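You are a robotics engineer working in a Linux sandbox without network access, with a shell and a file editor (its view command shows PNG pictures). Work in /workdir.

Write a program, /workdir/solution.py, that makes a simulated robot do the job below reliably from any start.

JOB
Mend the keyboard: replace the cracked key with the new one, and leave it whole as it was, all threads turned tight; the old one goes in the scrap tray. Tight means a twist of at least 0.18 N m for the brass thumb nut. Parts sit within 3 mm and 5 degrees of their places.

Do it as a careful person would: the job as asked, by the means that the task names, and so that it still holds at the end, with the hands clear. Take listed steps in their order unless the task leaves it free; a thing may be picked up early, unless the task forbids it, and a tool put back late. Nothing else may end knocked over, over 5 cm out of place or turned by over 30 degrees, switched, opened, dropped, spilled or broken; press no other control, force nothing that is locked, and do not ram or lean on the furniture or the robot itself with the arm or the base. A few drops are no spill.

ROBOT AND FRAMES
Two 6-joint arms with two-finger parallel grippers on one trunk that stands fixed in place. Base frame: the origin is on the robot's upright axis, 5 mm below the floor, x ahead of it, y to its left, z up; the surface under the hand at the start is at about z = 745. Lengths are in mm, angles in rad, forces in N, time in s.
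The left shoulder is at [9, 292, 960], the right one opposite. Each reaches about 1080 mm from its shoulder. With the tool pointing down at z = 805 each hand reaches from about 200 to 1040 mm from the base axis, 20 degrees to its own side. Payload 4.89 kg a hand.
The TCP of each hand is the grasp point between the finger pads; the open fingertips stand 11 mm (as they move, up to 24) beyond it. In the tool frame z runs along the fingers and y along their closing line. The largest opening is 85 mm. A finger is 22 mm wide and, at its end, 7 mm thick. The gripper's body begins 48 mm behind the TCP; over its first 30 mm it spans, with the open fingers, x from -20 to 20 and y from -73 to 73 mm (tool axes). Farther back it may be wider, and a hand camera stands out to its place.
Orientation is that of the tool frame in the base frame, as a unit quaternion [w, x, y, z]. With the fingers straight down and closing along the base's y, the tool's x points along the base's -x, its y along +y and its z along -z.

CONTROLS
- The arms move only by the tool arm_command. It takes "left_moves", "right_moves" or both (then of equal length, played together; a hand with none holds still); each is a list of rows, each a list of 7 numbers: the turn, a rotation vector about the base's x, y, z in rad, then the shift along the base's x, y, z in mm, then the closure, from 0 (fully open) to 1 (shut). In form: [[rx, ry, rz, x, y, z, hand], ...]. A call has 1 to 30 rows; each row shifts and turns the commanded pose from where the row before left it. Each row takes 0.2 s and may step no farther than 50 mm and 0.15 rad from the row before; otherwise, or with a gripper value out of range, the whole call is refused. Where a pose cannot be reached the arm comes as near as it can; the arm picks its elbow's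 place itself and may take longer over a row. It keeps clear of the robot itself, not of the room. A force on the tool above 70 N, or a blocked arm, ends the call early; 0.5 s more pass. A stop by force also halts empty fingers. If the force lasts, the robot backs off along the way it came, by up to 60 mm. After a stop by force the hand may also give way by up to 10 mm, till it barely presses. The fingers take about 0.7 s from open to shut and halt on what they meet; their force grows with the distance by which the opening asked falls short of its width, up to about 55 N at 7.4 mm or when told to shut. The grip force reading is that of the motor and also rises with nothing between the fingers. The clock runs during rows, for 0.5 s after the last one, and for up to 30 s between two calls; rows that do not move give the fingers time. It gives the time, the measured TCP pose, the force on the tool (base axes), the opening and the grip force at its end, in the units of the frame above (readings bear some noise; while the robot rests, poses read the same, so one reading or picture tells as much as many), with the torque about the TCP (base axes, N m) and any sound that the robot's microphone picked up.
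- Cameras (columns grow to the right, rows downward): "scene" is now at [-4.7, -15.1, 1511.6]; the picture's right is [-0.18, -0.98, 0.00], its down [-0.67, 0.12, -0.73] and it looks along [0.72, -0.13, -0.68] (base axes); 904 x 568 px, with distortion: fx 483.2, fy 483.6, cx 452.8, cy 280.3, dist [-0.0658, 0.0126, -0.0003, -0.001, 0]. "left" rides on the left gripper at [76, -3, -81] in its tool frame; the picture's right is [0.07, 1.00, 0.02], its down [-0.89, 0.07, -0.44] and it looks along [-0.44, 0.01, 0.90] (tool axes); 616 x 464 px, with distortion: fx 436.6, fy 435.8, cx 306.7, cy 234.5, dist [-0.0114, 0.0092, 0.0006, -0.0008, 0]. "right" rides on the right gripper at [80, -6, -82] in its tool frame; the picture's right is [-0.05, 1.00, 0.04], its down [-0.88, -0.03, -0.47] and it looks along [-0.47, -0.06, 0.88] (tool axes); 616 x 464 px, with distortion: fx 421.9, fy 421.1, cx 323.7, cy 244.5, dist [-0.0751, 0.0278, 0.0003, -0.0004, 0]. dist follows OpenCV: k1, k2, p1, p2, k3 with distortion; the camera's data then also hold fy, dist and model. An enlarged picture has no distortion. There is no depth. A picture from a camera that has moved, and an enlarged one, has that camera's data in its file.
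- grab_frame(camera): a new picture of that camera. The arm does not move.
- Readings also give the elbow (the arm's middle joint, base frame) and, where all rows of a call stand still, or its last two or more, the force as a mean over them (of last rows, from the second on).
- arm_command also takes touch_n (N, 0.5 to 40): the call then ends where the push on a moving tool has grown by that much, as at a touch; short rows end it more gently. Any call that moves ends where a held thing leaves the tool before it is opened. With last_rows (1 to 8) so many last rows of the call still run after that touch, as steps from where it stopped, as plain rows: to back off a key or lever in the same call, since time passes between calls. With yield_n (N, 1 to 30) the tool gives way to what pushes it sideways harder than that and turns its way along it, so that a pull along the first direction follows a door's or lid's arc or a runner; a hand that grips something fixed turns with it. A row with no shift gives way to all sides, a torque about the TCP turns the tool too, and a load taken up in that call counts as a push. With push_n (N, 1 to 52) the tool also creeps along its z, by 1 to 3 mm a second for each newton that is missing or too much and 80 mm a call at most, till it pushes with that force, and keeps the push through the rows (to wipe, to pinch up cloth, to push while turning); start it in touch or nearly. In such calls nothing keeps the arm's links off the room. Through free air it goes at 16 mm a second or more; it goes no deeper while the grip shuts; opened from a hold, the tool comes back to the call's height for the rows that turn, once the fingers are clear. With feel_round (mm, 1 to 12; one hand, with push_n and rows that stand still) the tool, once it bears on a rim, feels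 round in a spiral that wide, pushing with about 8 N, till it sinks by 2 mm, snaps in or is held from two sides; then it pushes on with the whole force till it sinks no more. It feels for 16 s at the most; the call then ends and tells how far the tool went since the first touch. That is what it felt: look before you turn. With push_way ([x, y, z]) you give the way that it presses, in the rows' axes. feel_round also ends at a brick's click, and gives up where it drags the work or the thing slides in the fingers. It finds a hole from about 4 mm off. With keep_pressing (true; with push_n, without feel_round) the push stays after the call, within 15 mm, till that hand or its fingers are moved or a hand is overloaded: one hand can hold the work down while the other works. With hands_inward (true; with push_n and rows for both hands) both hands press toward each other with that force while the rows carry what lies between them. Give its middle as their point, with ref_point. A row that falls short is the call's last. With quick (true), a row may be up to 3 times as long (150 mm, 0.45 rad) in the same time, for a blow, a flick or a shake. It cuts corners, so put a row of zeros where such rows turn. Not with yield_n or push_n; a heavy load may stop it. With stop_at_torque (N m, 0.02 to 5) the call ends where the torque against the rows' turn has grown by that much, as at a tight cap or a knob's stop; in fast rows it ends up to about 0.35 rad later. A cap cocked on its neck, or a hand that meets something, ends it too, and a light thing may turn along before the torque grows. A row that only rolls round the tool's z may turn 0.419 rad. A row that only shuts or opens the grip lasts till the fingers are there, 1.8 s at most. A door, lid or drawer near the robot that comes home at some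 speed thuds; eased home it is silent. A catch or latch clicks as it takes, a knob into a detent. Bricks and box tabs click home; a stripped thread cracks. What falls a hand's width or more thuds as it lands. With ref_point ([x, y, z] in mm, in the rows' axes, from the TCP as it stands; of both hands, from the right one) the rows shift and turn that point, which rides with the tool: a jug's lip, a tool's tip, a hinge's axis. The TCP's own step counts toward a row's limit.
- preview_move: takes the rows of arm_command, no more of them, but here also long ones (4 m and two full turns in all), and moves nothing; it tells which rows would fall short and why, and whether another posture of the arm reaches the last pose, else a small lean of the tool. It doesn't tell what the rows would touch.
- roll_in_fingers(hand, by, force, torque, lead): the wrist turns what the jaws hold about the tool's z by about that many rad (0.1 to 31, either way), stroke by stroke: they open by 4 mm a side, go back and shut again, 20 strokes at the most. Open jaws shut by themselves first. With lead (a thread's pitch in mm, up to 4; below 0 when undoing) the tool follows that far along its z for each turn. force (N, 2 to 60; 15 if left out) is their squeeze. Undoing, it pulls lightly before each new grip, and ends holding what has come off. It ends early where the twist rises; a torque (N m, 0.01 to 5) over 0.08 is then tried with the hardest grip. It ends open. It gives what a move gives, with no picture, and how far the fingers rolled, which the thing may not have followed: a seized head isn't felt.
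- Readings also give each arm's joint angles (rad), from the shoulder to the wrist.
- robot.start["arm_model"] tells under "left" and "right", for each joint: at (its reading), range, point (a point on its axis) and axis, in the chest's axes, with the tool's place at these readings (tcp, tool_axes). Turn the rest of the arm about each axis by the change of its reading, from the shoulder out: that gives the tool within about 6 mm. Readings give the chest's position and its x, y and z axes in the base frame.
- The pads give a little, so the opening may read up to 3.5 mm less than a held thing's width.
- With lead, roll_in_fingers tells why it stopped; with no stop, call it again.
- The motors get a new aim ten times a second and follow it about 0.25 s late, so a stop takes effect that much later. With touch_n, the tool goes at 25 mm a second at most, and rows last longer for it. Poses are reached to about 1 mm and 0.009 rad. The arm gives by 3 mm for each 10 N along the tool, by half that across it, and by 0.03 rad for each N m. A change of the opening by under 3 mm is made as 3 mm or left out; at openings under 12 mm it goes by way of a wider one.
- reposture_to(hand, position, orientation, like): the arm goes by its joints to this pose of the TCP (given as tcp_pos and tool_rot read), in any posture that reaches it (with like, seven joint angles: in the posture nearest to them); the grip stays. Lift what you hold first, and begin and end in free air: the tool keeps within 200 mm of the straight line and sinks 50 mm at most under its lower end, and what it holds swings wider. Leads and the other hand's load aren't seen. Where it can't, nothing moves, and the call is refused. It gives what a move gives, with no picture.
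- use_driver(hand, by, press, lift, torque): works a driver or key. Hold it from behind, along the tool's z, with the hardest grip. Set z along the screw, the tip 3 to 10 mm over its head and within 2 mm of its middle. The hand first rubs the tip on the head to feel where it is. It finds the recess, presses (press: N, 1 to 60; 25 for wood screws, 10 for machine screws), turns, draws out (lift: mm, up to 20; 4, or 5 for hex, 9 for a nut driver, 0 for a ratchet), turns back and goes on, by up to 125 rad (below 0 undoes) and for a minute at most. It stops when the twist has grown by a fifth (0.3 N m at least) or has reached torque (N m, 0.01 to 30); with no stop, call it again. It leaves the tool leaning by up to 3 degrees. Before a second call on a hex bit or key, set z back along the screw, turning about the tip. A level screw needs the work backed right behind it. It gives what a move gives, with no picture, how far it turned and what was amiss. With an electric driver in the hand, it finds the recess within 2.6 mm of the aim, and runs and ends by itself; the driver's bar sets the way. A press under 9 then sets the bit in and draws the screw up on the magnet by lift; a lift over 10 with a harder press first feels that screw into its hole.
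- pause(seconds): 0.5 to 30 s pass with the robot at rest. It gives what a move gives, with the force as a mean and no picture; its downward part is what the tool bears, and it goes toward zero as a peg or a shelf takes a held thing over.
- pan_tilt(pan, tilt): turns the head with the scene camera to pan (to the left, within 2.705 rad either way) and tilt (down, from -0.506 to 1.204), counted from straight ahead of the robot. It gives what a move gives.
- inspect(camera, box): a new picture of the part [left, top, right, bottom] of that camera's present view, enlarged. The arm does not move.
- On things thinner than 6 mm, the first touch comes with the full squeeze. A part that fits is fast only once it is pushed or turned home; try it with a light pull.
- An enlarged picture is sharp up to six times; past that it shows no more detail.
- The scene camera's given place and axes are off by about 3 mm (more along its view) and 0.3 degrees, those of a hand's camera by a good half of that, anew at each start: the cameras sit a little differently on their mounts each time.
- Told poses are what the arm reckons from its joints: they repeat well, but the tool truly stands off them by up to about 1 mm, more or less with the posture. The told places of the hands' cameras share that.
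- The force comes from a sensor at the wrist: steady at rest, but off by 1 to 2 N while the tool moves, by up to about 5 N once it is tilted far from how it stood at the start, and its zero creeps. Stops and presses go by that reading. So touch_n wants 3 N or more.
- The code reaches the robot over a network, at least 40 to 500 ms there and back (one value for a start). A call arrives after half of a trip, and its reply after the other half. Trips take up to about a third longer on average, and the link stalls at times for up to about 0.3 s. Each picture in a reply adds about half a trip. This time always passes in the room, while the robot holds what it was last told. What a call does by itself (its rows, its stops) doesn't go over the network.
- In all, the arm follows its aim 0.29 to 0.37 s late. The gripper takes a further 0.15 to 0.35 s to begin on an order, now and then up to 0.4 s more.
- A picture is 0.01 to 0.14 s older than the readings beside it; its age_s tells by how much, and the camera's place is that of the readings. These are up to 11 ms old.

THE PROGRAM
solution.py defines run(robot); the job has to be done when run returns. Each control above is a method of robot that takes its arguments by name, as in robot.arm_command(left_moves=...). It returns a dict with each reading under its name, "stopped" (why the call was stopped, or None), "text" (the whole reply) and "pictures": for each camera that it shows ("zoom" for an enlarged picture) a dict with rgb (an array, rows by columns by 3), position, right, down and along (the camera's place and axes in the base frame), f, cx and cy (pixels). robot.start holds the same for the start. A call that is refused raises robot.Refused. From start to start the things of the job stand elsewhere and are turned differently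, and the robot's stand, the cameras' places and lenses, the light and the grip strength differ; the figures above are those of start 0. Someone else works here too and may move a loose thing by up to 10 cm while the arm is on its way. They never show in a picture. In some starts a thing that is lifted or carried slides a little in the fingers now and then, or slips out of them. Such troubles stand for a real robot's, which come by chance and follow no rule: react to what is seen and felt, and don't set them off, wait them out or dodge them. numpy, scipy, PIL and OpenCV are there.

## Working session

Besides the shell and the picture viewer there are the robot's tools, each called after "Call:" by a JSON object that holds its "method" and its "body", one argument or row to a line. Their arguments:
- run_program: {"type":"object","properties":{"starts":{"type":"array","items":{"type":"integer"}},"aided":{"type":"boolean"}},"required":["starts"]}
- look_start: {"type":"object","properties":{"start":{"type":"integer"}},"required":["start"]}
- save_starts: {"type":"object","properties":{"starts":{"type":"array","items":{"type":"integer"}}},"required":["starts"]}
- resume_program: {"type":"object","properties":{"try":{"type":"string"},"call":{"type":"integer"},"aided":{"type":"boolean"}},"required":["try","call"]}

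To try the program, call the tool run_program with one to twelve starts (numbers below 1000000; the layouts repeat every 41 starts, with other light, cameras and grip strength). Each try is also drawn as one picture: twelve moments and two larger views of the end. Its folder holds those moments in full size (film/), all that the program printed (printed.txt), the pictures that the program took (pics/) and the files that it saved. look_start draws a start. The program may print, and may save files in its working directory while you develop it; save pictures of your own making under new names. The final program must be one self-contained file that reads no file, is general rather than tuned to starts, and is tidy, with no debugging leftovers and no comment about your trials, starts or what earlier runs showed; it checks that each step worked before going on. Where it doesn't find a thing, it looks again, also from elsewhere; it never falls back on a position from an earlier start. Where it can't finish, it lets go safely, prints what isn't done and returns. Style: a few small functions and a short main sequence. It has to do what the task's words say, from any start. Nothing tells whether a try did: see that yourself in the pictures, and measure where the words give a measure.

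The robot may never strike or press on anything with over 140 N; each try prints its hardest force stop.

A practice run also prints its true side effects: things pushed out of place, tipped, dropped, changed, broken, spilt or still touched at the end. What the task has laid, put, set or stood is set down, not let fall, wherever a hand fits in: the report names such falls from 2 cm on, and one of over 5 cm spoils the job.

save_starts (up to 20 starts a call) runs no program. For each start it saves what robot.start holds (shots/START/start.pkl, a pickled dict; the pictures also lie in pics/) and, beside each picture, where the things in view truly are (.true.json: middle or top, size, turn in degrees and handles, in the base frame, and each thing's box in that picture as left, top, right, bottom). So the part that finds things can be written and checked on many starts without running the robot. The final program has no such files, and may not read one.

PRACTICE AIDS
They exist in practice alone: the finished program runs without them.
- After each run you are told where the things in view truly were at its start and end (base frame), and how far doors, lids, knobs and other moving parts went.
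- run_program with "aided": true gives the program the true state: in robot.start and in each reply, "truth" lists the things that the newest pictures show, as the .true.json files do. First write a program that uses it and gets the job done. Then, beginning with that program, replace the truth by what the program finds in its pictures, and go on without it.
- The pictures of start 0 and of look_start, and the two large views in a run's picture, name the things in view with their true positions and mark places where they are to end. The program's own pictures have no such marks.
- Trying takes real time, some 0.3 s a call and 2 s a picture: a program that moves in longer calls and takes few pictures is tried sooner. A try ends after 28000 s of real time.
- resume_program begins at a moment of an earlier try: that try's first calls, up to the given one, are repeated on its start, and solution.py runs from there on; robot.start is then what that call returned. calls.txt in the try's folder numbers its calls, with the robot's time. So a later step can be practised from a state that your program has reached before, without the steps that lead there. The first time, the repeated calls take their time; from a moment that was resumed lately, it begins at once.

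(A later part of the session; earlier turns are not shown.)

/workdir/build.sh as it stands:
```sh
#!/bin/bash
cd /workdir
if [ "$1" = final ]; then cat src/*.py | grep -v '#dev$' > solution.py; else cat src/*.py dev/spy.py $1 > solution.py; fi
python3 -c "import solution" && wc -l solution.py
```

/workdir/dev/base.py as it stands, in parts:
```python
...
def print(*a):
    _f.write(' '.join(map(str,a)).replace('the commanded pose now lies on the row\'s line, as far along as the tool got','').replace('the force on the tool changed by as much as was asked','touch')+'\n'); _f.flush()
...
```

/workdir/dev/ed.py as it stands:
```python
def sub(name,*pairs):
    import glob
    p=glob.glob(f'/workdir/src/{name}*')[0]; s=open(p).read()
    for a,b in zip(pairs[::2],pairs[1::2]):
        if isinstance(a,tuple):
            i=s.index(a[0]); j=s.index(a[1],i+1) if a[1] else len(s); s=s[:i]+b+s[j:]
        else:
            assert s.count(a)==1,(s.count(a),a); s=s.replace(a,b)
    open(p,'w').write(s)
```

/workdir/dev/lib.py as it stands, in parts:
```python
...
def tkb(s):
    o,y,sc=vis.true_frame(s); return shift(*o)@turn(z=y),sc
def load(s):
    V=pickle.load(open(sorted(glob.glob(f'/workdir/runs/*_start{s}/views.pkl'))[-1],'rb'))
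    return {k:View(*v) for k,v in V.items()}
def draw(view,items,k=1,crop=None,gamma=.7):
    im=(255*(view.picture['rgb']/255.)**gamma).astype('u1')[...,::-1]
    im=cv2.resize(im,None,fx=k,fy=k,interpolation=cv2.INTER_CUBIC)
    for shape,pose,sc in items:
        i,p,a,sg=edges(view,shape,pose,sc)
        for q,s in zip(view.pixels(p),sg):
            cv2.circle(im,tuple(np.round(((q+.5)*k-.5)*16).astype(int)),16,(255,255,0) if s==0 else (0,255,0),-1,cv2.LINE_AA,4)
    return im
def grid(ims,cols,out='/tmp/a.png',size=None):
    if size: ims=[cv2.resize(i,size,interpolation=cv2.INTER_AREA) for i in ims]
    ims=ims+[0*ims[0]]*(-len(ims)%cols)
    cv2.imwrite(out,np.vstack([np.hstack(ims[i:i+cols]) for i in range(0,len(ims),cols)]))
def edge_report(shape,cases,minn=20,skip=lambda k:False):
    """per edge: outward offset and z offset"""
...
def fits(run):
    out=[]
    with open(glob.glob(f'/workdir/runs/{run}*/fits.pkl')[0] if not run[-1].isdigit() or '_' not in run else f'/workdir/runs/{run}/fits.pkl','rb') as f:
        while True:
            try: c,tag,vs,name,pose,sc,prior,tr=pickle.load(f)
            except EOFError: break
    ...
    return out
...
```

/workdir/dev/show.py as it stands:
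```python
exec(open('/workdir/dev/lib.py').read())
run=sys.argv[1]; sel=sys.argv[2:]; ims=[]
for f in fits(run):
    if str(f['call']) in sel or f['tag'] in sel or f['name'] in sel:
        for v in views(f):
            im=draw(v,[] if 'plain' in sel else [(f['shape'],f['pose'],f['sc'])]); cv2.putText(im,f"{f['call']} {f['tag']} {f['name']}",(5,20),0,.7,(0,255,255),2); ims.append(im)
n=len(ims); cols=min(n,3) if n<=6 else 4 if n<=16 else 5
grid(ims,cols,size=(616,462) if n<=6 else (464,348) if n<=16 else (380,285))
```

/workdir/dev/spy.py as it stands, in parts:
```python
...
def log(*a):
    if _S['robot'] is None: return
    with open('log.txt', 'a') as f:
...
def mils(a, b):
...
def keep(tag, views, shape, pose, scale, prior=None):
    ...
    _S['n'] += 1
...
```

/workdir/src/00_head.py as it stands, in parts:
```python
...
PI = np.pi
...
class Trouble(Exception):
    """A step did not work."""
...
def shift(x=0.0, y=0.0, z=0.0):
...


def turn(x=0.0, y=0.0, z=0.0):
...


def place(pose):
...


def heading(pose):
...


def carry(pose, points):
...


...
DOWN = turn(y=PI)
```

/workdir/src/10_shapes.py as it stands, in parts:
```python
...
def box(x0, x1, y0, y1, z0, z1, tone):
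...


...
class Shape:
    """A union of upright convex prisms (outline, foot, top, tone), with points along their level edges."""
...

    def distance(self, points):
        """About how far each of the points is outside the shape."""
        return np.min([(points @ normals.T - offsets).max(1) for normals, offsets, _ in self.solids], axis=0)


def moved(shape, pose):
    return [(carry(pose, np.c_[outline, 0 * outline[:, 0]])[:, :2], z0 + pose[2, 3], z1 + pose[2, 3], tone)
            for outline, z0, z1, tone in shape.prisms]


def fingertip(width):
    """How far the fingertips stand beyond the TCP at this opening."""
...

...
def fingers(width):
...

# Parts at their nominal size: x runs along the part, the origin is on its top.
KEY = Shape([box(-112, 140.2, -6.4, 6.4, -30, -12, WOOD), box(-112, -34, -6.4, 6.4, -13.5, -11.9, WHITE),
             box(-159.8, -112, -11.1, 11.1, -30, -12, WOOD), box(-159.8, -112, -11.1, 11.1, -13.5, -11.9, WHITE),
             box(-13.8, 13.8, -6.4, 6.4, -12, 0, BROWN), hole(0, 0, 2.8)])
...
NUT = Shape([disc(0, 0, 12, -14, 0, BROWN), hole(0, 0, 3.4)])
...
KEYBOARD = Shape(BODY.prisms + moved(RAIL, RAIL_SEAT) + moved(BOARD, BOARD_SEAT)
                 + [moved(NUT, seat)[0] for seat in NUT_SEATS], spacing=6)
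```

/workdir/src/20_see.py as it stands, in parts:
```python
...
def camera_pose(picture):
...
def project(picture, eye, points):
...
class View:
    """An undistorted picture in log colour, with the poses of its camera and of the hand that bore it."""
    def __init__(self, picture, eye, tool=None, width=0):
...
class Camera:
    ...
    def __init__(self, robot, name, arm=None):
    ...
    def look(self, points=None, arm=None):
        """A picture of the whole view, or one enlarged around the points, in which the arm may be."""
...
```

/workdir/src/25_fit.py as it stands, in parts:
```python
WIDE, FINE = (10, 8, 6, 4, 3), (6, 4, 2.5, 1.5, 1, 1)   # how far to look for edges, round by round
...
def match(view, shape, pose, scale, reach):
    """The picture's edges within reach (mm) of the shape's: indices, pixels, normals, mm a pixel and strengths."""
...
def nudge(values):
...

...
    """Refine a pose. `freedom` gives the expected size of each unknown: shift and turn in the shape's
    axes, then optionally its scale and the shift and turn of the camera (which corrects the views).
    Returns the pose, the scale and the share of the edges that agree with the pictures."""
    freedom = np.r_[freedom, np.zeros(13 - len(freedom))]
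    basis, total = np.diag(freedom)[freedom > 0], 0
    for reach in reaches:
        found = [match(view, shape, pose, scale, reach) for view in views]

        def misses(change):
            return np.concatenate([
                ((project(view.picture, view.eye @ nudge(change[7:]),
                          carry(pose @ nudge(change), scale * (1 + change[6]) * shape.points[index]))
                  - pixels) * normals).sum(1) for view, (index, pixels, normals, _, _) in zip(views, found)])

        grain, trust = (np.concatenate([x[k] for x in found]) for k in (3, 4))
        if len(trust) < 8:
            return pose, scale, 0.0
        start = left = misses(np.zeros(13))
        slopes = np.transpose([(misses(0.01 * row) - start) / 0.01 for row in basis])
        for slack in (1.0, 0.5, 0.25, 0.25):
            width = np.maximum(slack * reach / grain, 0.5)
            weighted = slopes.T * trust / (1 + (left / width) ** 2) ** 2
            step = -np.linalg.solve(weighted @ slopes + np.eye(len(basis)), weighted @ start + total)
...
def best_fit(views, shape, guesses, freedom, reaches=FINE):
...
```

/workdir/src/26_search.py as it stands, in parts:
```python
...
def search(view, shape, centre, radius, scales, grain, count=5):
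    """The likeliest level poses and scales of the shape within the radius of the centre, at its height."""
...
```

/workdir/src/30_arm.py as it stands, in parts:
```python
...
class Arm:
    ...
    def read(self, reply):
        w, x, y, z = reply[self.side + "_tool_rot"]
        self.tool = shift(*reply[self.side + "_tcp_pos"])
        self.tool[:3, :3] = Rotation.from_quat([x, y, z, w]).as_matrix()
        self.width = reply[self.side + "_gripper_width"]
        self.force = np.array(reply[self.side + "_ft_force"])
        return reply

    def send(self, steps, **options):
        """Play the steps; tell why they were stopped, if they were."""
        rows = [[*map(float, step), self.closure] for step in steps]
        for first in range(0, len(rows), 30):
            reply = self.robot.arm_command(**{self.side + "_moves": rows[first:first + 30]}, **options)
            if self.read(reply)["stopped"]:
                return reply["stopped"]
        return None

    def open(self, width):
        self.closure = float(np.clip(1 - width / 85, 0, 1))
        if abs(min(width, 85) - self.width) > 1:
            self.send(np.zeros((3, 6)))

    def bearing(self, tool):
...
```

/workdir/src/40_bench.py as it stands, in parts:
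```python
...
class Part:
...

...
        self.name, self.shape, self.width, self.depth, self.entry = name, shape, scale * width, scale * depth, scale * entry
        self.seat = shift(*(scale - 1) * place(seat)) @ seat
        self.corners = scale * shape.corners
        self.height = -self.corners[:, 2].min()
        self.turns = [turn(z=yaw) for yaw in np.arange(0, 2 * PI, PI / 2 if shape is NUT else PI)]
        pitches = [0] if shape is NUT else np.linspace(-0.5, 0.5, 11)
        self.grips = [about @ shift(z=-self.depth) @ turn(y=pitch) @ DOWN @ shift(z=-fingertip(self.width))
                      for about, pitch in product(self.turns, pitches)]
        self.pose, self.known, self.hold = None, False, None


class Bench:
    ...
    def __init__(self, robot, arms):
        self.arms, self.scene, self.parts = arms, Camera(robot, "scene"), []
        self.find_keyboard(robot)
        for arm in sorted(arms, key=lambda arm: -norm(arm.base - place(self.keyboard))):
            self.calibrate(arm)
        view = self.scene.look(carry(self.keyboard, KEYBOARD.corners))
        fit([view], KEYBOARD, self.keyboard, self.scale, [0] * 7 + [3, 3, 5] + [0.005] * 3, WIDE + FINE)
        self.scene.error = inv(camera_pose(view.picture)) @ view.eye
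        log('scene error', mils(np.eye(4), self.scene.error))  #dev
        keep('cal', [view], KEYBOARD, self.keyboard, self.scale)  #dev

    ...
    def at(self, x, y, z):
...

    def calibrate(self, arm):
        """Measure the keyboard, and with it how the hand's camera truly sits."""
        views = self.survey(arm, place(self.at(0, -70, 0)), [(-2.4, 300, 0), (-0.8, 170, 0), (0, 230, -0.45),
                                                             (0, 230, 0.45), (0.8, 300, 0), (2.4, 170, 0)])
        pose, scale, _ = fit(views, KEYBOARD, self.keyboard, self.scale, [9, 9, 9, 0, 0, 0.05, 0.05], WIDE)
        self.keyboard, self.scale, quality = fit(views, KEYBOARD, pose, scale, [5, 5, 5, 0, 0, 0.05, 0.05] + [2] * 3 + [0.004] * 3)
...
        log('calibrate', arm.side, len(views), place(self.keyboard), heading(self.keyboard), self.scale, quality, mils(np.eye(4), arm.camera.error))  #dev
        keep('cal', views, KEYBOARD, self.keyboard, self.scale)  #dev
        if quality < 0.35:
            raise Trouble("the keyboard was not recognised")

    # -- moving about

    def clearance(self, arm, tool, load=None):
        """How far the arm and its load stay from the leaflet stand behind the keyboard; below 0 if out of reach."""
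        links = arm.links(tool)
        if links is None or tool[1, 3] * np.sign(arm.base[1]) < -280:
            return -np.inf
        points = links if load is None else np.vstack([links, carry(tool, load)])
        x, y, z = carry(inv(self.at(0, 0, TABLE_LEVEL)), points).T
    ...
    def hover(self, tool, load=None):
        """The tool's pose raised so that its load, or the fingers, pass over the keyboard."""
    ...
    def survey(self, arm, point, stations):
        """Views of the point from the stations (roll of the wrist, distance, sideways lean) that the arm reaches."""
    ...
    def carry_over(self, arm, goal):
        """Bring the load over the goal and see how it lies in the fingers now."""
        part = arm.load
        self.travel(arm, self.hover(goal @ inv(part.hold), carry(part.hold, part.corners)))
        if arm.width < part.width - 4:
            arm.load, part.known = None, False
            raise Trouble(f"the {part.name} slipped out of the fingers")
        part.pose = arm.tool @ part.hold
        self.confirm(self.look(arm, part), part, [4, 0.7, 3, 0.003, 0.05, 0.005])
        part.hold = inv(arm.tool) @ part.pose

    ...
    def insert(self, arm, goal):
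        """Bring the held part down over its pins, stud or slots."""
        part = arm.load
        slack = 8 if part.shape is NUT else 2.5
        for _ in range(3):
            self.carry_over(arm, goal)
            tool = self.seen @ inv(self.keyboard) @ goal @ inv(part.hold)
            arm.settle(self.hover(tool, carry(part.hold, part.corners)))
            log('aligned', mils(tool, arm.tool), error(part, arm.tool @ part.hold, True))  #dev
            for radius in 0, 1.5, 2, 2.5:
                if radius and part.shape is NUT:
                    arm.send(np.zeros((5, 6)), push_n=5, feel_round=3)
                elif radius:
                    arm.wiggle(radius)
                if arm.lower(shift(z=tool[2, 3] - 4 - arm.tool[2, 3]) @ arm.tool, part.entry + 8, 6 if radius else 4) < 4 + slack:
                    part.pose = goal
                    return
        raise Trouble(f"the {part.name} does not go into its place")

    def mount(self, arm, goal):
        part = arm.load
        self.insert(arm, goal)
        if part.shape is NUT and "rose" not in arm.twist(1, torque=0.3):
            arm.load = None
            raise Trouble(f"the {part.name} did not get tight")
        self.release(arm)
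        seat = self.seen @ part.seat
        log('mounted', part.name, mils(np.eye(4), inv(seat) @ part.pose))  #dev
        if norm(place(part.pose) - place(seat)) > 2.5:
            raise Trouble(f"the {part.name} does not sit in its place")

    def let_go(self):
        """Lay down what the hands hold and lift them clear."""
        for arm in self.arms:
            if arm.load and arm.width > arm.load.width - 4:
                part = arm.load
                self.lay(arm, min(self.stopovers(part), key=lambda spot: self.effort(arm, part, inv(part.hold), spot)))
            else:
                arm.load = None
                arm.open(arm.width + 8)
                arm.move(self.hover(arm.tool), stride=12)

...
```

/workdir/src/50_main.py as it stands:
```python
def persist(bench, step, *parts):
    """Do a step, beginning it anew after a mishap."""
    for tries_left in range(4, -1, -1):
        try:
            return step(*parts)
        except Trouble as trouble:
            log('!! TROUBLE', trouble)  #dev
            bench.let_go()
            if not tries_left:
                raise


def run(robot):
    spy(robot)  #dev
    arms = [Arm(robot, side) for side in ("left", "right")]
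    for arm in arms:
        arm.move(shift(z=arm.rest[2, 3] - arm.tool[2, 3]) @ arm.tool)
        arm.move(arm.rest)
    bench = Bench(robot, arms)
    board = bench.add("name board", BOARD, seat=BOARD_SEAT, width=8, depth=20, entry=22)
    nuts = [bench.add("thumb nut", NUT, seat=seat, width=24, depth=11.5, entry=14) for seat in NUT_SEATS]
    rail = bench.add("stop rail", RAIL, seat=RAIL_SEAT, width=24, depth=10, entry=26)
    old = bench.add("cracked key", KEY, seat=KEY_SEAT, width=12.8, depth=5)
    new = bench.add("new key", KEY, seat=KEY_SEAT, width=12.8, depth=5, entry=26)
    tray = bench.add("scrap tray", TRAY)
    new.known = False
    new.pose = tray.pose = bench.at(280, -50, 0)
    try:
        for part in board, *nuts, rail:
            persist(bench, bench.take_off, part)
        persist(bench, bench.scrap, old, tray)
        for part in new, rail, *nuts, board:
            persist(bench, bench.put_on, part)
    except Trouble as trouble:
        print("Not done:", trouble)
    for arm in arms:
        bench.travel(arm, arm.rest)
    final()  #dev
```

```bash
cd /workdir; python3 - <<'E'
exec(open('/workdir/dev/ed.py').read())
sub('10',"# Parts at their","PADS = Shape([box(-8.7, 25.9, y, y + 6.2, -11, 11, -1) for y in (-48.7, 42.5)], spacing=3)   # open, seen side-on\n\n# Parts at their",
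("\n    def distance(","\n\ndef moved"),"")
sub('30',("    def send(","    def open("),'''    def send(self, steps, **options):
        """Play the steps and come to rest; tell why they were stopped, if they were."""
        rows = [[*map(float, step), self.closure] for step in (*steps, *np.zeros((2, 6)))]
        for first in range(0, len(rows), 30):
            stopped = self.read(self.robot.arm_command(**{self.side + "_moves": rows[first:first + 30]}, **options))
            if self.load and ("left the tool" in str(stopped) or self.width < self.load.width - 5):
                part, self.load = self.load, None
                part.pose, part.known = self.tool @ part.hold, False
                raise Trouble(f"the {part.name} slipped out of the fingers")
            if stopped:
                return stopped
        return None

''',"        return reply\n","        return reply.get(\"stopped\")\n",
"""            if self.read(reply)["stopped"]:""","""            if self.read(reply):""",
"self.send(np.zeros((3, 6)))","self.send([np.zeros(6)])")
sub('40',("    def __init__(self, name","        self.pose, self.known, self.hold"),'''    def __init__(self, name, shape, scale, seat=np.eye(4), width=0, depth=0, entry=0):
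        self.name, self.shape, self.width, self.entry = name, shape, scale * width, scale * entry
        self.seat = shift(*(scale - 1) * place(seat)) @ seat
        self.corners = scale * shape.corners
        self.height = -self.corners[:, 2].min()
        self.turns = [turn(z=yaw) for yaw in np.arange(0, 2 * PI, PI / 2 if shape is NUT else PI)]
        self.grips = []
        for about, pitch in product(self.turns, [0] if shape is NUT else np.linspace(-0.45, 0.45, 7)):
            beside_pins = np.copysign(min(14.5, 22 - 40 * abs(pitch)), pitch + 0.01) * (shape is KEY)
            self.grips.append(shift(beside_pins, 0, 11 * abs(pitch) - scale * depth) @ turn(y=pitch) @ about
                              @ DOWN @ shift(z=-fingertip(self.width)))
''',
("        for arm in sorted(arms","        view = self.scene.look(carry"),'''        near, far = sorted(arms, key=lambda arm: norm(arm.base - place(self.keyboard)))
        self.keyboard, self.scale = self.calibrate(near, 0.05)
        self.calibrate(far, 0)
''',
("    def calibrate(","    # -- moving"),'''    def calibrate(self, arm, scale_freedom):
        """Find how the hand's camera truly sits, from the keyboard and the fingers. Returns the keyboard's pose and scale."""
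        views = self.survey(arm, place(self.at(0, -70, 0)), [(-2.4, 360, 0), (-0.8, 170, 0), (0.8, 360, 0), (2.4, 170, 0)])
        freedom = [9, 9, 9, 0, 0, 0.05, scale_freedom]
        pose, scale, _ = fit(views, KEYBOARD, self.keyboard, self.scale, freedom, WIDE)
        pose, scale, _ = fit(views, KEYBOARD, pose, scale, freedom + [2, 2, 0] + [0.004] * 3)
        mount = inv(views[0].tool) @ views[0].eye
        own = [View(view.picture, np.eye(4)) for view in views]
        pads = inv(mount) @ turn(y=PI / 2)
        found, _, q = best_fit(own, PADS, [(shift(z=z) @ pads, 1) for z in (-4, 0, 4)], [2, 2, 2], (1.5, 1, 0.7, 0.5))
        for view in views:
            view.eye = view.eye @ shift(z=pads[2, 3] - found[2, 3])
        pose, scale, quality = fit(views, KEYBOARD, pose, scale, freedom + [2, 2, 0] + [0.004] * 3, FINE[1:])
        arm.camera.error = inv(camera_pose(views[0].picture)) @ views[0].eye
        log('calibrate', arm.side, len(views), place(pose), heading(pose), scale, quality, mils(np.eye(4), arm.camera.error), 'pads', q, place(pads) - place(found))  #dev
        keep('cal', views, KEYBOARD, pose, scale)  #dev
        if quality < 0.35:
            raise Trouble("the keyboard was not recognised")
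        return pose, scale

''',
"slack = 8 if part.shape is NUT else 2.5","slack = 8 if part.shape is NUT else 7",
"""            if arm.load and arm.width > arm.load.width - 4:
""","""            if arm.load:
""",
"""            else:
                arm.load = None
""","""            elif self.hover(arm.tool)[2, 3] > arm.tool[2, 3] + 5:
""",
("        if arm.width < part.width - 4:","        part.pose = arm.tool @ part.hold"),"")
sub('50',"""            return step(*parts)
""","""            bench.let_go()
            return step(*parts)
""","""  #dev
            bench.let_go()
""","  #dev\n","depth=20","depth=26","depth=10,","depth=10.5,","depth=5)","depth=10.5)","depth=5,","depth=10.5,")
E
./build.sh; cat > dev/L.sh <<'E'
#!/bin/bash
# L.sh run pattern
for d in /workdir/runs/$1*; do echo "## $(basename $d)"; grep -E "$2" $d/log.txt | sed 's/\[ */[/g; s/  */ /g; s/\. / /g; s/\.\]/]/g' | cut -c1-${3:-150}; done
E
chmod +x dev/L.sh
```

```text
892 solution.py
```

Call:
{"method": "run_program", "body": {
  "starts": [5,16,2],
  "aided": true
}}

```text
start 5: the program ran to its end; ended at 344 s after 83 calls; force stops 0; side effects: wk nut0 is still touched; picture: runs/011_start5/film.png
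truly, at the start (base frame, mm): c piano key middle [562.0, 151.0, 784.0], turned -77.0 degrees; c sharp piano key middle [590.0, 148.0, 785.0], turned -77.0 degrees; new key middle [607.0, -84.0, 753.0], turned -84.0 degrees; d sharp piano key middle [596.0, 120.0, 785.0], turned -77.0 degrees; e piano key middle [572.0, 104.0, 784.0], turned -77.0 degrees; f piano key middle [578.0, 81.0, 784.0], turned -77.0 degrees; f sharp piano key middle [605.0, 78.0, 785.0], turned -77.0 degrees; g piano key middle [583.0, 58.0, 784.0], turned -77.0 degrees; g sharp piano key middle [611.0, 52.0, 785.0], turned -77.0 degrees; a piano key middle [588.0, 34.0, 784.0], turned -77.0 degrees; a sharp piano key middle [617.0, 25.0, 785.0], turned -77.0 degrees; b piano key middle [593.0, 11.0, 784.0], turned -77.0 degrees; key stop rail middle [653.0, 98.0, 799.0], turned -77.0 degrees; name board middle [559.0, 77.0, 816.0], turned -77.0 degrees; brass thumb nut middle [631.0, 198.0, 813.0], turned -77.0 degrees; brass thumb nut middle [676.0, -2.0, 813.0], turned -77.0 degrees
truly, at the end (base frame, mm): c piano key middle [562.0, 151.0, 784.0], turned -77.0 degrees; c sharp piano key middle [590.0, 148.0, 785.0], turned -77.0 degrees; new key middle [607.0, -84.0, 753.0], turned -84.0 degrees; d sharp piano key middle [596.0, 120.0, 785.0], turned -77.0 degrees; e piano key middle [572.0, 104.0, 784.0], turned -77.0 degrees; f piano key middle [578.0, 81.0, 784.0], turned -77.0 degrees; f sharp piano key middle [605.0, 78.0, 785.0], turned -77.0 degrees; g piano key middle [583.0, 58.0, 784.0], turned -77.0 degrees; g sharp piano key middle [611.0, 52.0, 785.0], turned -77.0 degrees; a piano key middle [588.0, 34.0, 784.0], turned -77.0 degrees; a sharp piano key middle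 [617.0, 25.0, 785.0], turned -77.0 degrees; b piano key middle [593.0, 11.0, 784.0], turned -77.0 degrees; key stop rail middle [653.0, 98.0, 799.0], turned -77.0 degrees; name board middle [426.0, 345.0, 761.0], turned -77.0 degrees; brass thumb nut middle [429.0, 470.0, 1172.0], turned 90.0 degrees; brass thumb nut middle [676.0, -2.0, 813.0], turned -77.0 degrees
Not done: something is in the way of the thumb nut

start 16: the program ran to its end; ended at 741 s after 154 calls; force stops 0; side effects: none; picture: runs/011_start16/film.png
truly, at the start (base frame, mm): c piano key middle [858.0, -226.0, 785.0], turned 81.0 degrees; c sharp piano key middle [832.0, -212.0, 785.0], turned 81.0 degrees; new key middle [894.0, 2.0, 755.0], turned -100.0 degrees; d sharp piano key middle [837.0, -182.0, 785.0], turned 81.0 degrees; e piano key middle [865.0, -177.0, 785.0], turned 81.0 degrees; f piano key middle [869.0, -152.0, 785.0], turned 81.0 degrees; f sharp piano key middle [843.0, -139.0, 785.0], turned 81.0 degrees; g piano key middle [873.0, -127.0, 785.0], turned 81.0 degrees; g sharp piano key middle [847.0, -111.0, 785.0], turned 81.0 degrees; a piano key middle [876.0, -103.0, 785.0], turned 81.0 degrees; a sharp piano key middle [852.0, -83.0, 785.0], turned 81.0 degrees; b piano key middle [880.0, -78.0, 785.0], turned 81.0 degrees; key stop rail middle [789.0, -140.0, 801.0], turned 81.0 degrees; name board middle [888.0, -155.0, 818.0], turned 81.0 degrees; brass thumb nut middle [774.0, -245.0, 814.0], turned 81.0 degrees; brass thumb nut middle [805.0, -35.0, 814.0], turned 81.0 degrees
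truly, at the end (base frame, mm): c piano key middle [858.0, -226.0, 785.0], turned 81.0 degrees; c sharp piano key middle [832.0, -212.0, 785.0], turned 81.0 degrees; new key middle [894.0, 2.0, 755.0], turned -100.0 degrees; d sharp piano key middle [837.0, -182.0, 785.0], turned 81.0 degrees; e piano key middle [865.0, -176.0, 785.0], turned 81.0 degrees; f piano key middle [869.0, -152.0, 785.0], turned 81.0 degrees; f sharp piano key middle [843.0, -139.0, 785.0], turned 81.0 degrees; g piano key middle [873.0, -127.0, 785.0], turned 81.0 degrees; g sharp piano key middle [847.0, -111.0, 785.0], turned 81.0 degrees; a piano key middle [876.0, -103.0, 785.0], turned 81.0 degrees; a sharp piano key middle [852.0, -83.0, 785.0], turned 81.0 degrees; b piano key middle [880.0, -78.0, 785.0], turned 81.0 degrees; key stop rail middle [913.0, -476.0, 743.0], turned 81.0 degrees; name board middle [725.0, -442.0, 761.0], turned 81.0 degrees; brass thumb nut middle [794.0, -417.0, 744.0], turned -98.0 degrees; brass thumb nut middle [856.0, -427.0, 744.0], turned -99.0 degrees
Not done: the fingers met something over the cracked key

start 2: the program ran to its end; ended at 638 s after 82 calls; force stops 0; side effects: none; picture: runs/011_start2/film.png
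truly, at the start (base frame, mm): c piano key middle [488.0, 159.0, 792.0], turned -79.0 degrees; c sharp piano key middle [517.0, 154.0, 792.0], turned -79.0 degrees; new key middle [540.0, -94.0, 759.0], turned 103.0 degrees; d sharp piano key middle [522.0, 124.0, 792.0], turned -79.0 degrees; e piano key middle [497.0, 109.0, 792.0], turned -79.0 degrees; f piano key middle [502.0, 85.0, 792.0], turned -79.0 degrees; f sharp piano key middle [530.0, 81.0, 792.0], turned -79.0 degrees; g piano key middle [506.0, 60.0, 792.0], turned -79.0 degrees; g sharp piano key middle [536.0, 52.0, 792.0], turned -79.0 degrees; a piano key middle [511.0, 35.0, 792.0], turned -79.0 degrees; a sharp piano key middle [541.0, 24.0, 792.0], turned -79.0 degrees; b piano key middle [515.0, 10.0, 792.0], turned -79.0 degrees; key stop rail middle [581.0, 99.0, 808.0], turned -79.0 degrees; name board middle [482.0, 81.0, 825.0], turned -79.0 degrees; brass thumb nut middle [562.0, 205.0, 822.0], turned -79.0 degrees; brass thumb nut middle [601.0, -6.0, 822.0], turned -79.0 degrees
truly, at the end (base frame, mm): c piano key middle [488.0, 159.0, 792.0], turned -79.0 degrees; c sharp piano key middle [517.0, 154.0, 792.0], turned -79.0 degrees; new key middle [540.0, -94.0, 759.0], turned 103.0 degrees; d sharp piano key middle [522.0, 124.0, 792.0], turned -79.0 degrees; e piano key middle [497.0, 109.0, 792.0], turned -79.0 degrees; f piano key middle [502.0, 85.0, 792.0], turned -79.0 degrees; f sharp piano key middle [530.0, 81.0, 792.0], turned -79.0 degrees; g piano key middle [506.0, 60.0, 792.0], turned -79.0 degrees; g sharp piano key middle [536.0, 52.0, 792.0], turned -79.0 degrees; a piano key middle [511.0, 35.0, 792.0], turned -79.0 degrees; a sharp piano key middle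 [541.0, 24.0, 792.0], turned -79.0 degrees; b piano key middle [515.0, 10.0, 792.0], turned -79.0 degrees; key stop rail middle [581.0, 99.0, 808.0], turned -79.0 degrees; name board middle [447.0, 388.0, 768.0], turned -79.0 degrees; brass thumb nut middle [406.0, 270.0, 751.0], turned 70.0 degrees; brass thumb nut middle [517.0, 368.0, 751.0], turned 100.0 degrees
Not done: the stop rail or its place is out of reach
```

```bash
cd /workdir; dev/L.sh 011 'calib|TROUBLE|STOP|SOUND|mounted|END|==' 190
```

```text
## 011_start16
 13 31 calibrate right 4 [790.4 -139.9 800.3] 1.424 1.063 0.665 [-6 -0.6 -4.3 1.2 1.6 -0.6] pads 0.600 [-0.1 0.6 -0.6]
 22 56 calibrate left 4 [792.2 -140 795.2] 1.421 1.063 0.617 [-1.3 1.1 2.6 0.3 -2.7 0.8] pads 0.504 [0.3 0.6 0.8]
 24 60 == bring name board right lean [0 -0 0] to [-306.5 21.3 -15.7]
 44 103 == bring thumb nut right lean [-0 -0 0] to [-273.8 -42.5 -48.7]
 67 357 == bring thumb nut right lean [-0 -0 0] to [-273.8 -106.3 -48.7]
 87 609 == bring stop rail right lean [-0.1 0 0 ] to [-313.3 -170.1 -50.8]
 114 664 == bring cracked key right lean [0 -0 0] to [-37.2 47.9 25.5]
 121 682 !! TROUBLE the fingers met something over the cracked key
 123 685 == bring cracked key right lean [0 -0 0] to [-37.2 47.9 25.5]
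 129 695 !! TROUBLE the fingers met something over the cracked key
 131 699 == bring cracked key right lean [0 -0 0] to [-37.2 47.9 25.5]
 137 709 !! TROUBLE the fingers met something over the cracked key
 139 713 == bring cracked key right lean [0 -0 0] to [-37.2 47.9 25.5]
 144 721 !! TROUBLE the fingers met something over the cracked key
 146 725 == bring cracked key right lean [0 -0 0] to [-37.2 47.9 25.5]
 151 733 !! TROUBLE the fingers met something over the cracked key
 154 741 END cpu 21.235
## 011_start2
 13 30 calibrate left 4 [580.6 100.6 804.4] -1.374 1.074 0.690 [-0.1 -1.3 -11.2 1.3 -3 1.9] pads 0.502 [-0.5 0.8 1.9]
 22 52 calibrate right 4 [580.8 98.6 807.8] -1.390 1.074 0.653 [-0.2 0.8 3.7 -0.6 4.7 -0.2] pads 0.567 [-0 -0.3 -0.2]
 23 52 == bring name board left lean [-0 -0 0] to [-310.8 -75.2 -15.9]
 40 94 == bring thumb nut left lean [0 -0 0] to [-201.4 -139.6 -49.2]
 61 385 == bring thumb nut left lean [0 -0 0] to [-276.6 -10.7 -49.2]
 80 631 !! TROUBLE the stop rail or its place is out of reach
 80 631 !! TROUBLE the stop rail or its place is out of reach
 80 631 !! TROUBLE the stop rail or its place is out of reach
 80 631 !! TROUBLE the stop rail or its place is out of reach
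 80 631 !! TROUBLE the stop rail or its place is out of reach
 82 638 END cpu 19.191
## 011_start5
 13 30 calibrate left 4 [652.6 98.2 798.1] -1.344 1.026 0.700 [1.6 -0.1 -12 2 -0.9 0.6] pads 0.505 [-0.2 1 0.6]
 22 52 calibrate right 4 [652.8 98.5 798.8] -1.347 1.026 0.544 [-2.4 3.1 0.9 0.6 0.5 1.2] pads 0.520 [-0.3 -0.5 1.2]
 23 52 == bring name board left lean [-0 -0 0] to [-291.7 -164.2 -15.2]
 42 96 == bring thumb nut left lean [0 -0 0] to [-191.9 -225.8 -47 ]
 59 302 !! TROUBLE something is in the way of the thumb nut
 64 311 !! TROUBLE something is in the way of the thumb nut
 69 320 !! TROUBLE something is in the way of the thumb nut
 76 330 !! TROUBLE something is in the way of the thumb nut
 81 339 !! TROUBLE something is in the way of the thumb nut
 83 344 END cpu 16.032
```

```bash
cd /workdir; python3 - <<'E'
exec(open('/workdir/dev/ed.py').read())
sub('25',("def fit(","        grain, trust ="),'''def fit(views, shape, pose, scale, freedom, reaches=FINE, anchors=()):
    """Refine a pose. `freedom` gives the expected size of each unknown: shift and turn in the shape's axes,
    then optionally its scale and the shift and turn of the camera, which corrects the views. Anchors are
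    further (view, shape, pose, scale) that stand fast. Returns pose, scale and the share of edges that agree."""
    freedom = np.r_[freedom, np.zeros(13 - len(freedom))]
    basis, total = np.diag(freedom)[freedom > 0], 0

    def sights(change):
        return [(view, shape, pose @ nudge(change), scale * (1 + change[6])) for view in views] + list(anchors)

    def misses(change):
        return np.concatenate([
            ((project(view.picture, view.eye @ nudge(change[7:]), carry(at, size * solid.points[index])) - pixels)
             * normals).sum(1) for (view, solid, at, size), (index, pixels, normals, _, _) in zip(sights(change), found)])

    for reach in reaches:
        found = [match(*sight, reach) for sight in sights(np.zeros(13))]
''')
E
cat > /tmp/t.py <<'E'
exec(open('/workdir/dev/lib.py').read())
sets=[(s,views(f)) for s in (16,2,5) for f in fits(f'011_start{s}')[:2]]+[(s,[v for k,v in load(s).items() if k[:2]=='kb']) for s in (2,4,7,9,11,16)]
cases=[];ims=[]
for s,vs in sets:
    T,sc=tkb(s)
    for v in vs: v.eye=camera_pose(v.picture)
    M=[inv(v.tool)@v.eye for v in vs]
    fr=[9,9,9,0,0,.05,.05]
    P,S,q=fit(vs,KEYBOARD,T@shift(5,4,6),sc*1.02,fr,WIDE)
    A=[(v,PADS,v.tool@turn(y=PI/2),1) for v in vs]
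    for k in range(2):
        P,S,q=fit(vs,KEYBOARD,P,S,fr+[2,2,2,.004,.004,.004],anchors=A if k else ())
        print(s,round(q,2),mils(T,P)[2:],round(S/sc,3),mils(np.eye(4),inv(camera_pose(vs[0].picture))@vs[0].eye),end=' | ')
    print(np.abs([mils(M[0],m) for m in M]).max().round(1))
    cases+=A; im=draw(vs[0],[]) ; v=View(vs[0].picture,vs[0].eye); im=draw(v,[A[0][1:]],2); ims.append(np.hstack([im[520:,:420],im[520:,-420:]]))
grid(ims[:6],2)
E
python3 /tmp/t.py
```

```text
16 0.36 [-3.44 -3.68  5.07  0.67] 1.013 [-9.   -4.75  1.41  2.43 -3.62 -5.18] | 16 0.4 [-4.94 -2.56  6.04  0.72] 1.001 [-8.08 -8.68 -0.25  4.3  -3.92 -4.59] | 3.0
16 0.62 [-0.98  1.69  0.45 -3.33] 1.005 [ 0.36  0.97  1.59  0.56 -1.03 -2.29] | 16 0.62 [-1.87  1.33  0.69 -2.37] 1.006 [ 0.79  0.87  2.41  0.64 -0.39 -3.37] | 5.8
2 0.69 [ 9.67 -0.79  1.05 -0.13] 0.997 [-0.35 -1.46 -6.86  1.49 -1.78 -1.1 ] | 2 0.69 [13.36 -0.82  1.31  0.03] 0.997 [ -0.1   -1.34 -10.83   1.5   -1.75  -1.32] | 3.1
2 0.34 [  4.64   9.22  -0.46 -12.75] 1.063 [-5.14 -3.8  -3.78  1.84 -5.06 -3.38] | 2 0.34 [  8.91   9.07   0.51 -12.94] 1.065 [-9.37  1.29 -7.47  0.38 -5.63 -3.5 ] | 3.8
5 0.7 [ 3.89 -0.55 -0.1   0.31] 0.999 [ 1.29 -0.29 -7.97  2.11 -0.34 -0.52] | 5 0.7 [ 7.5  -0.57  0.18  0.57] 0.999 [  1.65  -0.01 -11.95   2.15  -0.21  -0.89] | 3.5
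5 0.55 [ 5.01 -0.85  0.48  1.13] 0.994 [-2.29  4.15  0.5   0.35  1.04  0.72] | 5 0.55 [ 5.71 -0.98  0.49  1.01] 0.993 [-2.21  4.82 -0.07  0.22  0.97  1.14] | 3.4
2 0.7 [-2.21 -0.72  0.35 -0.51] 0.995 [ 0.78 -1.37  5.77  1.3  -1.4  -0.26] | 2 0.7 [-3.85 -0.67  0.24 -0.5 ] 0.995 [ 0.7  -1.66  7.43  1.37 -1.38 -0.4 ] | 0.0
4 0.65 [-6.61  1.28  0.73 -0.29] 0.993 [1.88 1.74 4.86 0.77 1.35 1.38] | 4 0.65 [-8.05  1.27  0.83 -0.31] 0.993 [1.97 1.43 6.25 0.82 1.36 1.43] | 0.0
7 0.68 [ 0.46 -0.52  0.87  0.16] 0.998 [-2.43 -1.03 -1.88  2.06  0.21  3.72] | 7 0.68 [ 0.56 -0.6   0.93  0.15] 0.996 [-2.55 -0.95 -1.97  2.04  0.12  4.07] | 0.0
9 0.6 [-5.48  0.89  0.37 -0.42] 0.995 [ 0.19 -3.06  6.41 -1.04  0.75  1.48] | 9 0.6 [-7.53  0.91  0.52 -0.46] 0.996 [ 0.12 -3.62  8.42 -0.96  0.74  1.46] | 0.0
11 0.67 [ 3.69 -0.8   0.38 -0.17] 0.998 [-1.19  1.67 -0.44  1.26 -1.25  0.72] | 11 0.67 [ 4.48 -0.82  0.43 -0.19] 0.997 [-1.27  1.82 -1.22  1.25 -1.28  0.84] | 0.0
16 0.38 [-10.95   1.51   5.64   0.09] 1.005 [-4.48 -5.49  6.56  1.35 -2.28 -3.14] | 16 0.38 [-13.19   1.44   5.83   0.1 ] 1.006 [-4.82 -6.5   8.6   1.55 -2.34 -3.67] | 0.0
```

```bash
cd /workdir; python3 - <<'E'
exec(open('/workdir/dev/ed.py').read())
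sub('25',"        for view in views:\n","        for view in {sight[0] for sight in sights(change)}:\n")
E
cat > /tmp/t.py <<'E'
exec(open('/workdir/dev/lib.py').read())
sets=[(s,views(f)) for s in (16,2,5) for f in fits(f'011_start{s}')[:2]]+[(s,[v for k,v in load(s).items() if k[:2]=='kb'][::-1]) for s in (2,4,7,9,11,16)]
PADS = Shape([box(-8.7, 25.9, y, y + 6.2, -11, 11, -1) for y in (-48.7, 42.5)], spacing=.5)
cases=[];ims=[]
for s,vs in sets:
    T,sc=tkb(s);t=time.time()
    for v in vs: v.eye=camera_pose(v.picture)
    A=[(v,PADS,v.tool@turn(y=PI/2),1) for v in vs]
    _,_,q=fit([],PADS,np.eye(4),1,[0]*7+[2,2,2],(5,4,3,2,1,.7),A)
    print(s,round(q,2),mils(np.eye(4),inv(camera_pose(vs[0].picture))@vs[0].eye)[3:],end=' | ')
    g=search(vs[0],KEYBOARD,place(T)+[9,-8,9],30,[sc*1.0],2,3)
    P,S,q=best_fit(vs[:1],KEYBOARD,g,[3,3,0,0,0,.02,.03])
    g=[(shift(*k*(place(P)-place(vs[0].eye)))@P,(1+k)*S) for k in np.linspace(-.04,.04,5)]
    fr=[9,9,9,0,0,.05,.05]
    P,S,q=best_fit(vs,KEYBOARD,g,fr,(4,3,2))
    P,S,q=fit(vs,KEYBOARD,P,S,fr+[1,1,1,.001,.001,.001],(3,2,2,1.5,1,1,.7),anchors=A)
    print(round(q,2),mils(T,P)[2:],round(S/sc,3),mils(np.eye(4),inv(camera_pose(vs[0].picture))@vs[0].eye),round(fit(vs,KEYBOARD,P,S,[.01],(1,))[2],2),round(time.time()-t,1))
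    cases+=[(a[0],a[2],1) for a in A]; v=View(vs[0].picture,vs[0].eye); im=draw(v,[A[0][1:]],2); ims.append(np.hstack([im[520:,:420],im[520:,-420:]]))
grid(ims[:6],2)
E
python3 /tmp/t.py
```

```text
16 0.0 [0. 0. 0.] | 0.66 [-2.97  0.98  0.55 -0.25] 1.002 [-4.9  -0.67  0.18  0.98  1.94 -1.2 ] 0.66 5.0
16 0.0 [ 0.  0. -0.] | 0.61 [ 1.33  2.05  0.2  -3.72] 1.002 [-0.1   0.83  0.18  0.56 -1.45 -1.19] 0.62 4.9
2 0.0 [0. 0. 0.] | 0.69 [ 3.2  -0.74  0.59 -0.5 ] 0.996 [-0.38 -1.4  -0.2   1.4  -1.78 -0.63] 0.69 5.0
2 0.0 [-0.  0.  0.] | 0.65 [ 1.41 -0.39 -0.37 -3.43] 1.002 [ 0.14  1.37  0.54 -0.48  3.32  1.87] 0.65 4.7
5 0.0 [ 0.  0. -0.] | 0.69 [-3.92 -0.42 -0.63 -0.13] 0.999 [ 0.84 -0.75 -0.35  2.04 -0.44 -0.12] 0.7 4.7
5 0.0 [ 0. -0.  0.] | 0.54 [ 3.96 -0.3   0.53 -0.03] 1.002 [-1.77  1.33  0.03  0.95  0.77  0.49] 0.54 4.9
2 0.0 [ 0.  0. -0.] | 0.7 [ 2.75 -0.87  0.68 -0.53] 0.993 [ 1.07 -0.52  0.74  1.08 -1.46  0.11] 0.7 7.3
4 0.0 [-0.  0. -0.] | 0.64 [-2.41  1.22  0.43 -0.37] 0.996 [1.18 1.96 0.89 0.79 1.2  0.85] 0.64 7.1
7 0.0 [ 0. -0.  0.] | 0.68 [-0.32 -0.37  0.7   0.17] 1.001 [-1.81 -1.36 -1.1   2.12  0.52  2.91] 0.68 6.7
9 0.0 [-0. -0.  0.] | 0.59 [ 0.23  0.89 -0.05 -0.34] 0.994 [ 0.19 -1.16  1.08 -1.37  0.7   1.73] 0.59 7.2
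11 0.0 [0. 0. 0.] | 0.67 [ 3.04 -0.68  0.31 -0.18] 1.0 [-0.71  1.07  0.15  1.37 -1.06  0.23] 0.67 7.2
16 0.0 [0. 0. 0.] | 0.67 [-3.61  1.32  0.58  0.2 ] 0.997 [-3.77 -1.59  0.62  1.26  2.17 -0.24] 0.67 6.8
```

```bash
cd /workdir; python3 - <<'E'
s=open('/tmp/t.py').read()
s=s.replace("A=[(v,PADS","A=[(View(v.picture,v.eye),PADS").replace("    print(s,round(q,2)","    for v,a in zip(vs,A): v.eye=a[0].eye\n    print(s,round(q,2)")
open('/tmp/t.py','w').write(s+"edge_report(PADS,cases)\n")
E
python3 /tmp/t.py
```

```text
16 0.55 [-1.3   0.92 -6.33] | 0.53 [-3.6  -1.18  1.39 -8.42] 1.038 [-3.71  3.72  2.25 -1.62  0.32 -5.75] 0.53 5.3
16 0.47 [ 0.91  1.01 -1.54] | 0.59 [0.15 1.46 0.87 0.07] 0.994 [ 0.86  2.43  1.06  0.34  0.6  -3.17] 0.61 5.3
2 0.44 [-0.73  0.48  2.35] | 0.51 [-4.79 -2.87 -0.01  3.32] 0.963 [ 0.54  3.96  9.41 -0.49  0.16  2.66] 0.53 4.9
2 0.44 [-0.25 -0.34 -6.56] | 0.37 [-0.36 -2.17 12.7  22.03] 0.944 [-0.35  0.52  2.56 -0.18 -0.47 -6.41] 0.34 5.3
5 0.49 [-2.38 -0.65 -1.56] | 0.4 [-0.88  2.17  5.89 21.58] 0.936 [ 3.88  0.08 -1.19 -2.48 -0.3  -1.73] 0.38 5.5
5 0.45 [-0.98 -1.27 -3.53] | 0.34 [ 4.97 -1.72  7.86 10.92] 0.978 [-1.46 -0.51 -1.21 -1.   -1.39 -3.55] 0.29 5.2
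2 0.48 [-0.62  0.47  2.65] | 0.61 [-8.97 -1.91 -0.3   0.05] 0.977 [ 9.27  1.25 13.86  0.18  1.06  3.22] 0.63 7.2
4 0.45 [-1.89 -0.08 -2.84] | 0.41 [ 0.09  3.54  0.67 -0.48] 1.013 [-4.24 -0.97 -1.8  -1.9  -0.42 -2.82] 0.4 7.3
7 0.46 [ 0.14 -1.22 -1.01] | 0.45 [ 7.16  1.26  1.04 -3.84] 1.026 [-4.09  7.93 -3.46 -0.98 -1.55 -0.93] 0.45 7.4
9 0.47 [ 1.03 -1.16 -4.46] | 0.39 [ 3.28 -3.53 -2.05 -0.99] 1.014 [-0.76 -2.12  1.78  1.39 -1.19 -4.41] 0.35 7.5
11 0.56 [ 1.62 -0.86  1.63] | 0.64 [ 3.14 -1.08  0.37 -0.1 ] 0.994 [ 0.82  0.98 -0.2   1.49 -0.79  1.62] 0.67 7.4
16 0.46 [-2.63  1.32 -3.68] | 0.43 [ 1.21  3.6  -3.23  2.31] 0.999 [-2.92  0.44 -1.44 -2.76  1.05 -3.63] 0.42 7.4
0 y0=-48.9 z10.7 q0.4 | x1=30.9 z-3.3 q0.2 | x1=25.8 z10.8 q0.3 | y1=-43.9 z-13.8 q0.3 | y1=-40.3 z14.1 q0.2 | x0=-15.3 z6.3 q0.1
1 y0=42.0 z-9.9 q0.3 | y0=43.8 z8.9 q0.5 | x1=29.2 z-6.6 q0.2 | x1=26.3 z11.4 q0.4 | y1=48.7 z11.0 q0.2 | x0=-12.0 z8.7 q0.1
```

```bash
cd /workdir; python3 - <<'E'
exec(open('/workdir/dev/ed.py').read())
sub('25',("def fit(","        grain, trust ="),'''def fit(views, shape, pose, scale, freedom, reaches=FINE):
    """Refine a pose. `freedom` gives the expected size of each unknown: shift and turn in the shape's
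    axes, then optionally its scale and the shift and turn of the camera (which corrects the views).
    Returns the pose, the scale and the share of the edges that agree with the pictures."""
    freedom = np.r_[freedom, np.zeros(13 - len(freedom))]
    basis, total = np.diag(freedom)[freedom > 0], 0

    def misses(change):
        points = carry(pose @ nudge(change), scale * (1 + change[6]) * shape.points)
        return np.concatenate([((project(view.picture, view.eye @ nudge(change[7:]), points[index]) - pixels) * normals).sum(1)
                               for view, (index, pixels, normals, _, _) in zip(views, found)])

    for reach in reaches:
        found = [match(view, shape, pose, scale, reach) for view in views]
''',"for view in {sight[0] for sight in sights(change)}:","for view in views:")
sub('10',("PADS = ","# Parts at"),"")
E
cat > /tmp/t.py <<'E'
exec(open('/workdir/dev/lib.py').read())
sets=[(5,views(f)) for f in fits(f'010_start5')[:2]]+[(s,[v for k,v in load(s).items() if k[:2]=='kb'][::-1]) for s in (2,4,7,9,11,16)]
for s,vs in sets:
  T,sc=tkb(s)
  for v in vs: v.eye=camera_pose(v.picture)
  g=search(vs[0],KEYBOARD,place(T)+[9,-8,9],30,[sc*1.0],2,3)
  P,S,q=best_fit(vs[:1],KEYBOARD,g,[3,3,0,0,0,.02,.03])
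  g=[(shift(*k*(place(P)-place(vs[0].eye)))@P,(1+k)*S) for k in np.linspace(-.04,.04,5)]
  fr=[9,9,9,0,0,.05,.05]
  P0,S0,q=best_fit(vs,KEYBOARD,g,fr,(4,3,2))
  for a,b in ((1,.001),(.5,.0004)):
    for v in vs: v.eye=camera_pose(v.picture)
    P,S,q=fit(vs,KEYBOARD,P0,S0,fr+[a]*3+[b]*3,(4,3,3,2,2,2,1.5,1.5,1,1))
    print(s,round(q,2),mils(T,P)[2:],round(S/sc,3),mils(np.eye(4),inv(camera_pose(vs[0].picture))@vs[0].eye),end=' | ')
  print()
E
python3 /tmp/t.py; dev/L.sh 011_start5 . | sed -n '/ 5[3-9] /p' | tail -8;  dev/L.sh 011_start16 . | grep -E '^ ?1(0[7-9]|1[0-9]|2[0-9]) '; python3 dev/show.py 011_start16 117 118 125 126
```

```text
5 0.54 [ 2.28 -0.61  0.3  -0.64] 0.996 [0.51 1.75 0.52 0.89 1.01 2.21] | 5 0.54 [ 2.28 -0.27  0.39 -0.54] 1.001 [0.13 0.48 0.11 1.18 1.06 1.15] | 
5 0.67 [-2.8  -0.21 -0.42  0.23] 1.002 [-0.8  -2.38 -0.44  2.28 -0.69 -1.12] | 5 0.66 [-2.47 -0.43 -0.45  0.16] 0.998 [-0.2  -1.03 -0.15  1.9  -0.62 -0.42] | 
2 0.7 [ 2.73 -0.86  0.67 -0.51] 0.993 [ 0.93 -0.51  0.81  1.08 -1.49  0.1 ] | 2 0.7 [ 3.45 -0.89  0.71 -0.5 ] 0.993 [ 0.62 -0.16  0.15  0.99 -1.58  0.18] | 
4 0.64 [-2.51  1.22  0.44 -0.37] 0.995 [1.28 1.98 0.93 0.79 1.21 0.93] | 4 0.64 [-2.18  1.02  0.38 -0.51] 0.999 [0.33 0.77 0.19 1.1  0.97 0.23] | 
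7 0.68 [-0.39 -0.38  0.7   0.18] 1.001 [-1.81 -1.33 -1.05  2.11  0.51  2.95] | 7 0.67 [-0.66  0.06  0.38  0.19] 1.009 [-0.47 -0.54 -0.4   1.91  1.15  1.15] | 
9 0.6 [ 0.05  0.88 -0.03 -0.32] 0.994 [ 0.2  -1.17  1.07 -1.36  0.7   1.78] | 9 0.59 [ 1.15  0.68 -0.08 -0.28] 0.997 [ 0.04 -0.67  0.07 -1.45  0.75  0.98] | 
11 0.67 [ 2.94 -0.69  0.31 -0.15] 1.0 [-0.79  1.1   0.16  1.36 -1.09  0.25] | 11 0.67 [ 2.74 -0.6   0.29 -0.12] 1.001 [-0.15  0.52  0.08  1.49 -0.87 -0.11] | 
16 0.67 [-3.62  1.31  0.58  0.22] 0.997 [-3.82 -1.64  0.71  1.27  2.15 -0.25] | 16 0.66 [-2.69  1.31  0.5   0.17] 0.997 [-1.73 -0.65  0.03  1.02  2.68 -0.11] | 
 54 295 travel left [389.4 234.3 857.4] lift 0 miss [-2 -0.2 5.3 0.6 0.9 -0 ] None
 56 295 look 0.62 0.75 [0 0 -0.2 -0.5 -0.8 -0.1] [-0.5 1.1 0 ]
 56 295 confirm thumb nut 0.280 moved [-0.1 21.4 -0.1 0.8 -0.2 -1.2] ERR [0.4 -0.2 6 ] tilt 1
 59 302 lower 13.500 [0.5 0.8 0.1] 24.700
 59 302 !! TROUBLE something is in the way of the thumb nut
 107 650 travel right [430 -470.2 1200.1] lift 0 miss [-4 -2 -2 0.1 0.3 -0.3] None
 108 652 travel left [430 469.8 1200.1] lift 0 miss [-2 -4 -2 -0.1 0.3 0.1] None
 109 653 travel right [430 -470.2 1200.1] lift 0 miss [-4 -2 -2 0.2 0.2 -0.3] None
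 110 653 spotted scrap tray [918.1 195 763 ] -3.065 0.541
 111 658 travel left [900.6 232.8 986.6] lift 0 miss [5 -0.9 2.2 0 0.2 0.8] None
 113 664 travel left [893.1 161.7 986.6] lift 0 miss [2.3 2.1 4.6 1.1 0.7 0.8] None
 114 664 located scrap tray [919.1 195 759 ] -3.068 0.540 no truth
 114 664 == bring cracked key right lean [0 -0 0] to [-37.2 47.9 25.5]
 115 669 travel left [430 469.8 1200.1] lift 0 miss [-4 -2 -2 0.3 -0.7 0.3] None
 116 674 travel right [837.9 -197.3 876.3] lift 0 miss [8.3 3.4 2.6 0.5 -0.6 -0.1] None
 119 675 look 0.75 0.71 [0 0 -1.3 0.1 -0 -0.4] [0 0.3 0 ]
 119 675 confirm cracked key 0.810 moved [0 0 0.6 0.2 0.1 -0.2] no truth
 121 682 lower 5.200 [-0.6 0.6 1.6] 24.000
 121 682 !! TROUBLE the fingers met something over the cracked key
 123 685 == bring cracked key right lean [0 -0 0] to [-37.2 47.9 25.5]
 124 687 travel right [837.7 -197.3 876.3] lift 0 miss [-0.3 -4 2 -0.1 0.7 -0.6] None
 127 689 look 0.75 0.71 [0 0 -1.6 -0.1 -0.1 -0.6] [-0 0.3 -0 ]
 127 689 confirm cracked key 0.800 moved [0 0 0.1 -0.2 -0 -0.2] no truth
 129 695 lower 5.400 [-0.7 0.5 1 ] 24.000
 129 695 !! TROUBLE the fingers met something over the cracked keyTraceback (most recent call last):
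  File "/workdir/dev/show.py", line 8, in <module>
    grid(ims,cols,size=(616,462) if n<=6 else (464,348) if n<=16 else (380,285))
    ~~~~^^^^^^^^^^^^^^^^^^^^^^^^^^^^^^^^^^^^^^^^^^^^^^^^^^^^^^^^^^^^^^^^^^^^^^^^
  File "<string>", line 22, in grid
IndexError: list index out of range
```

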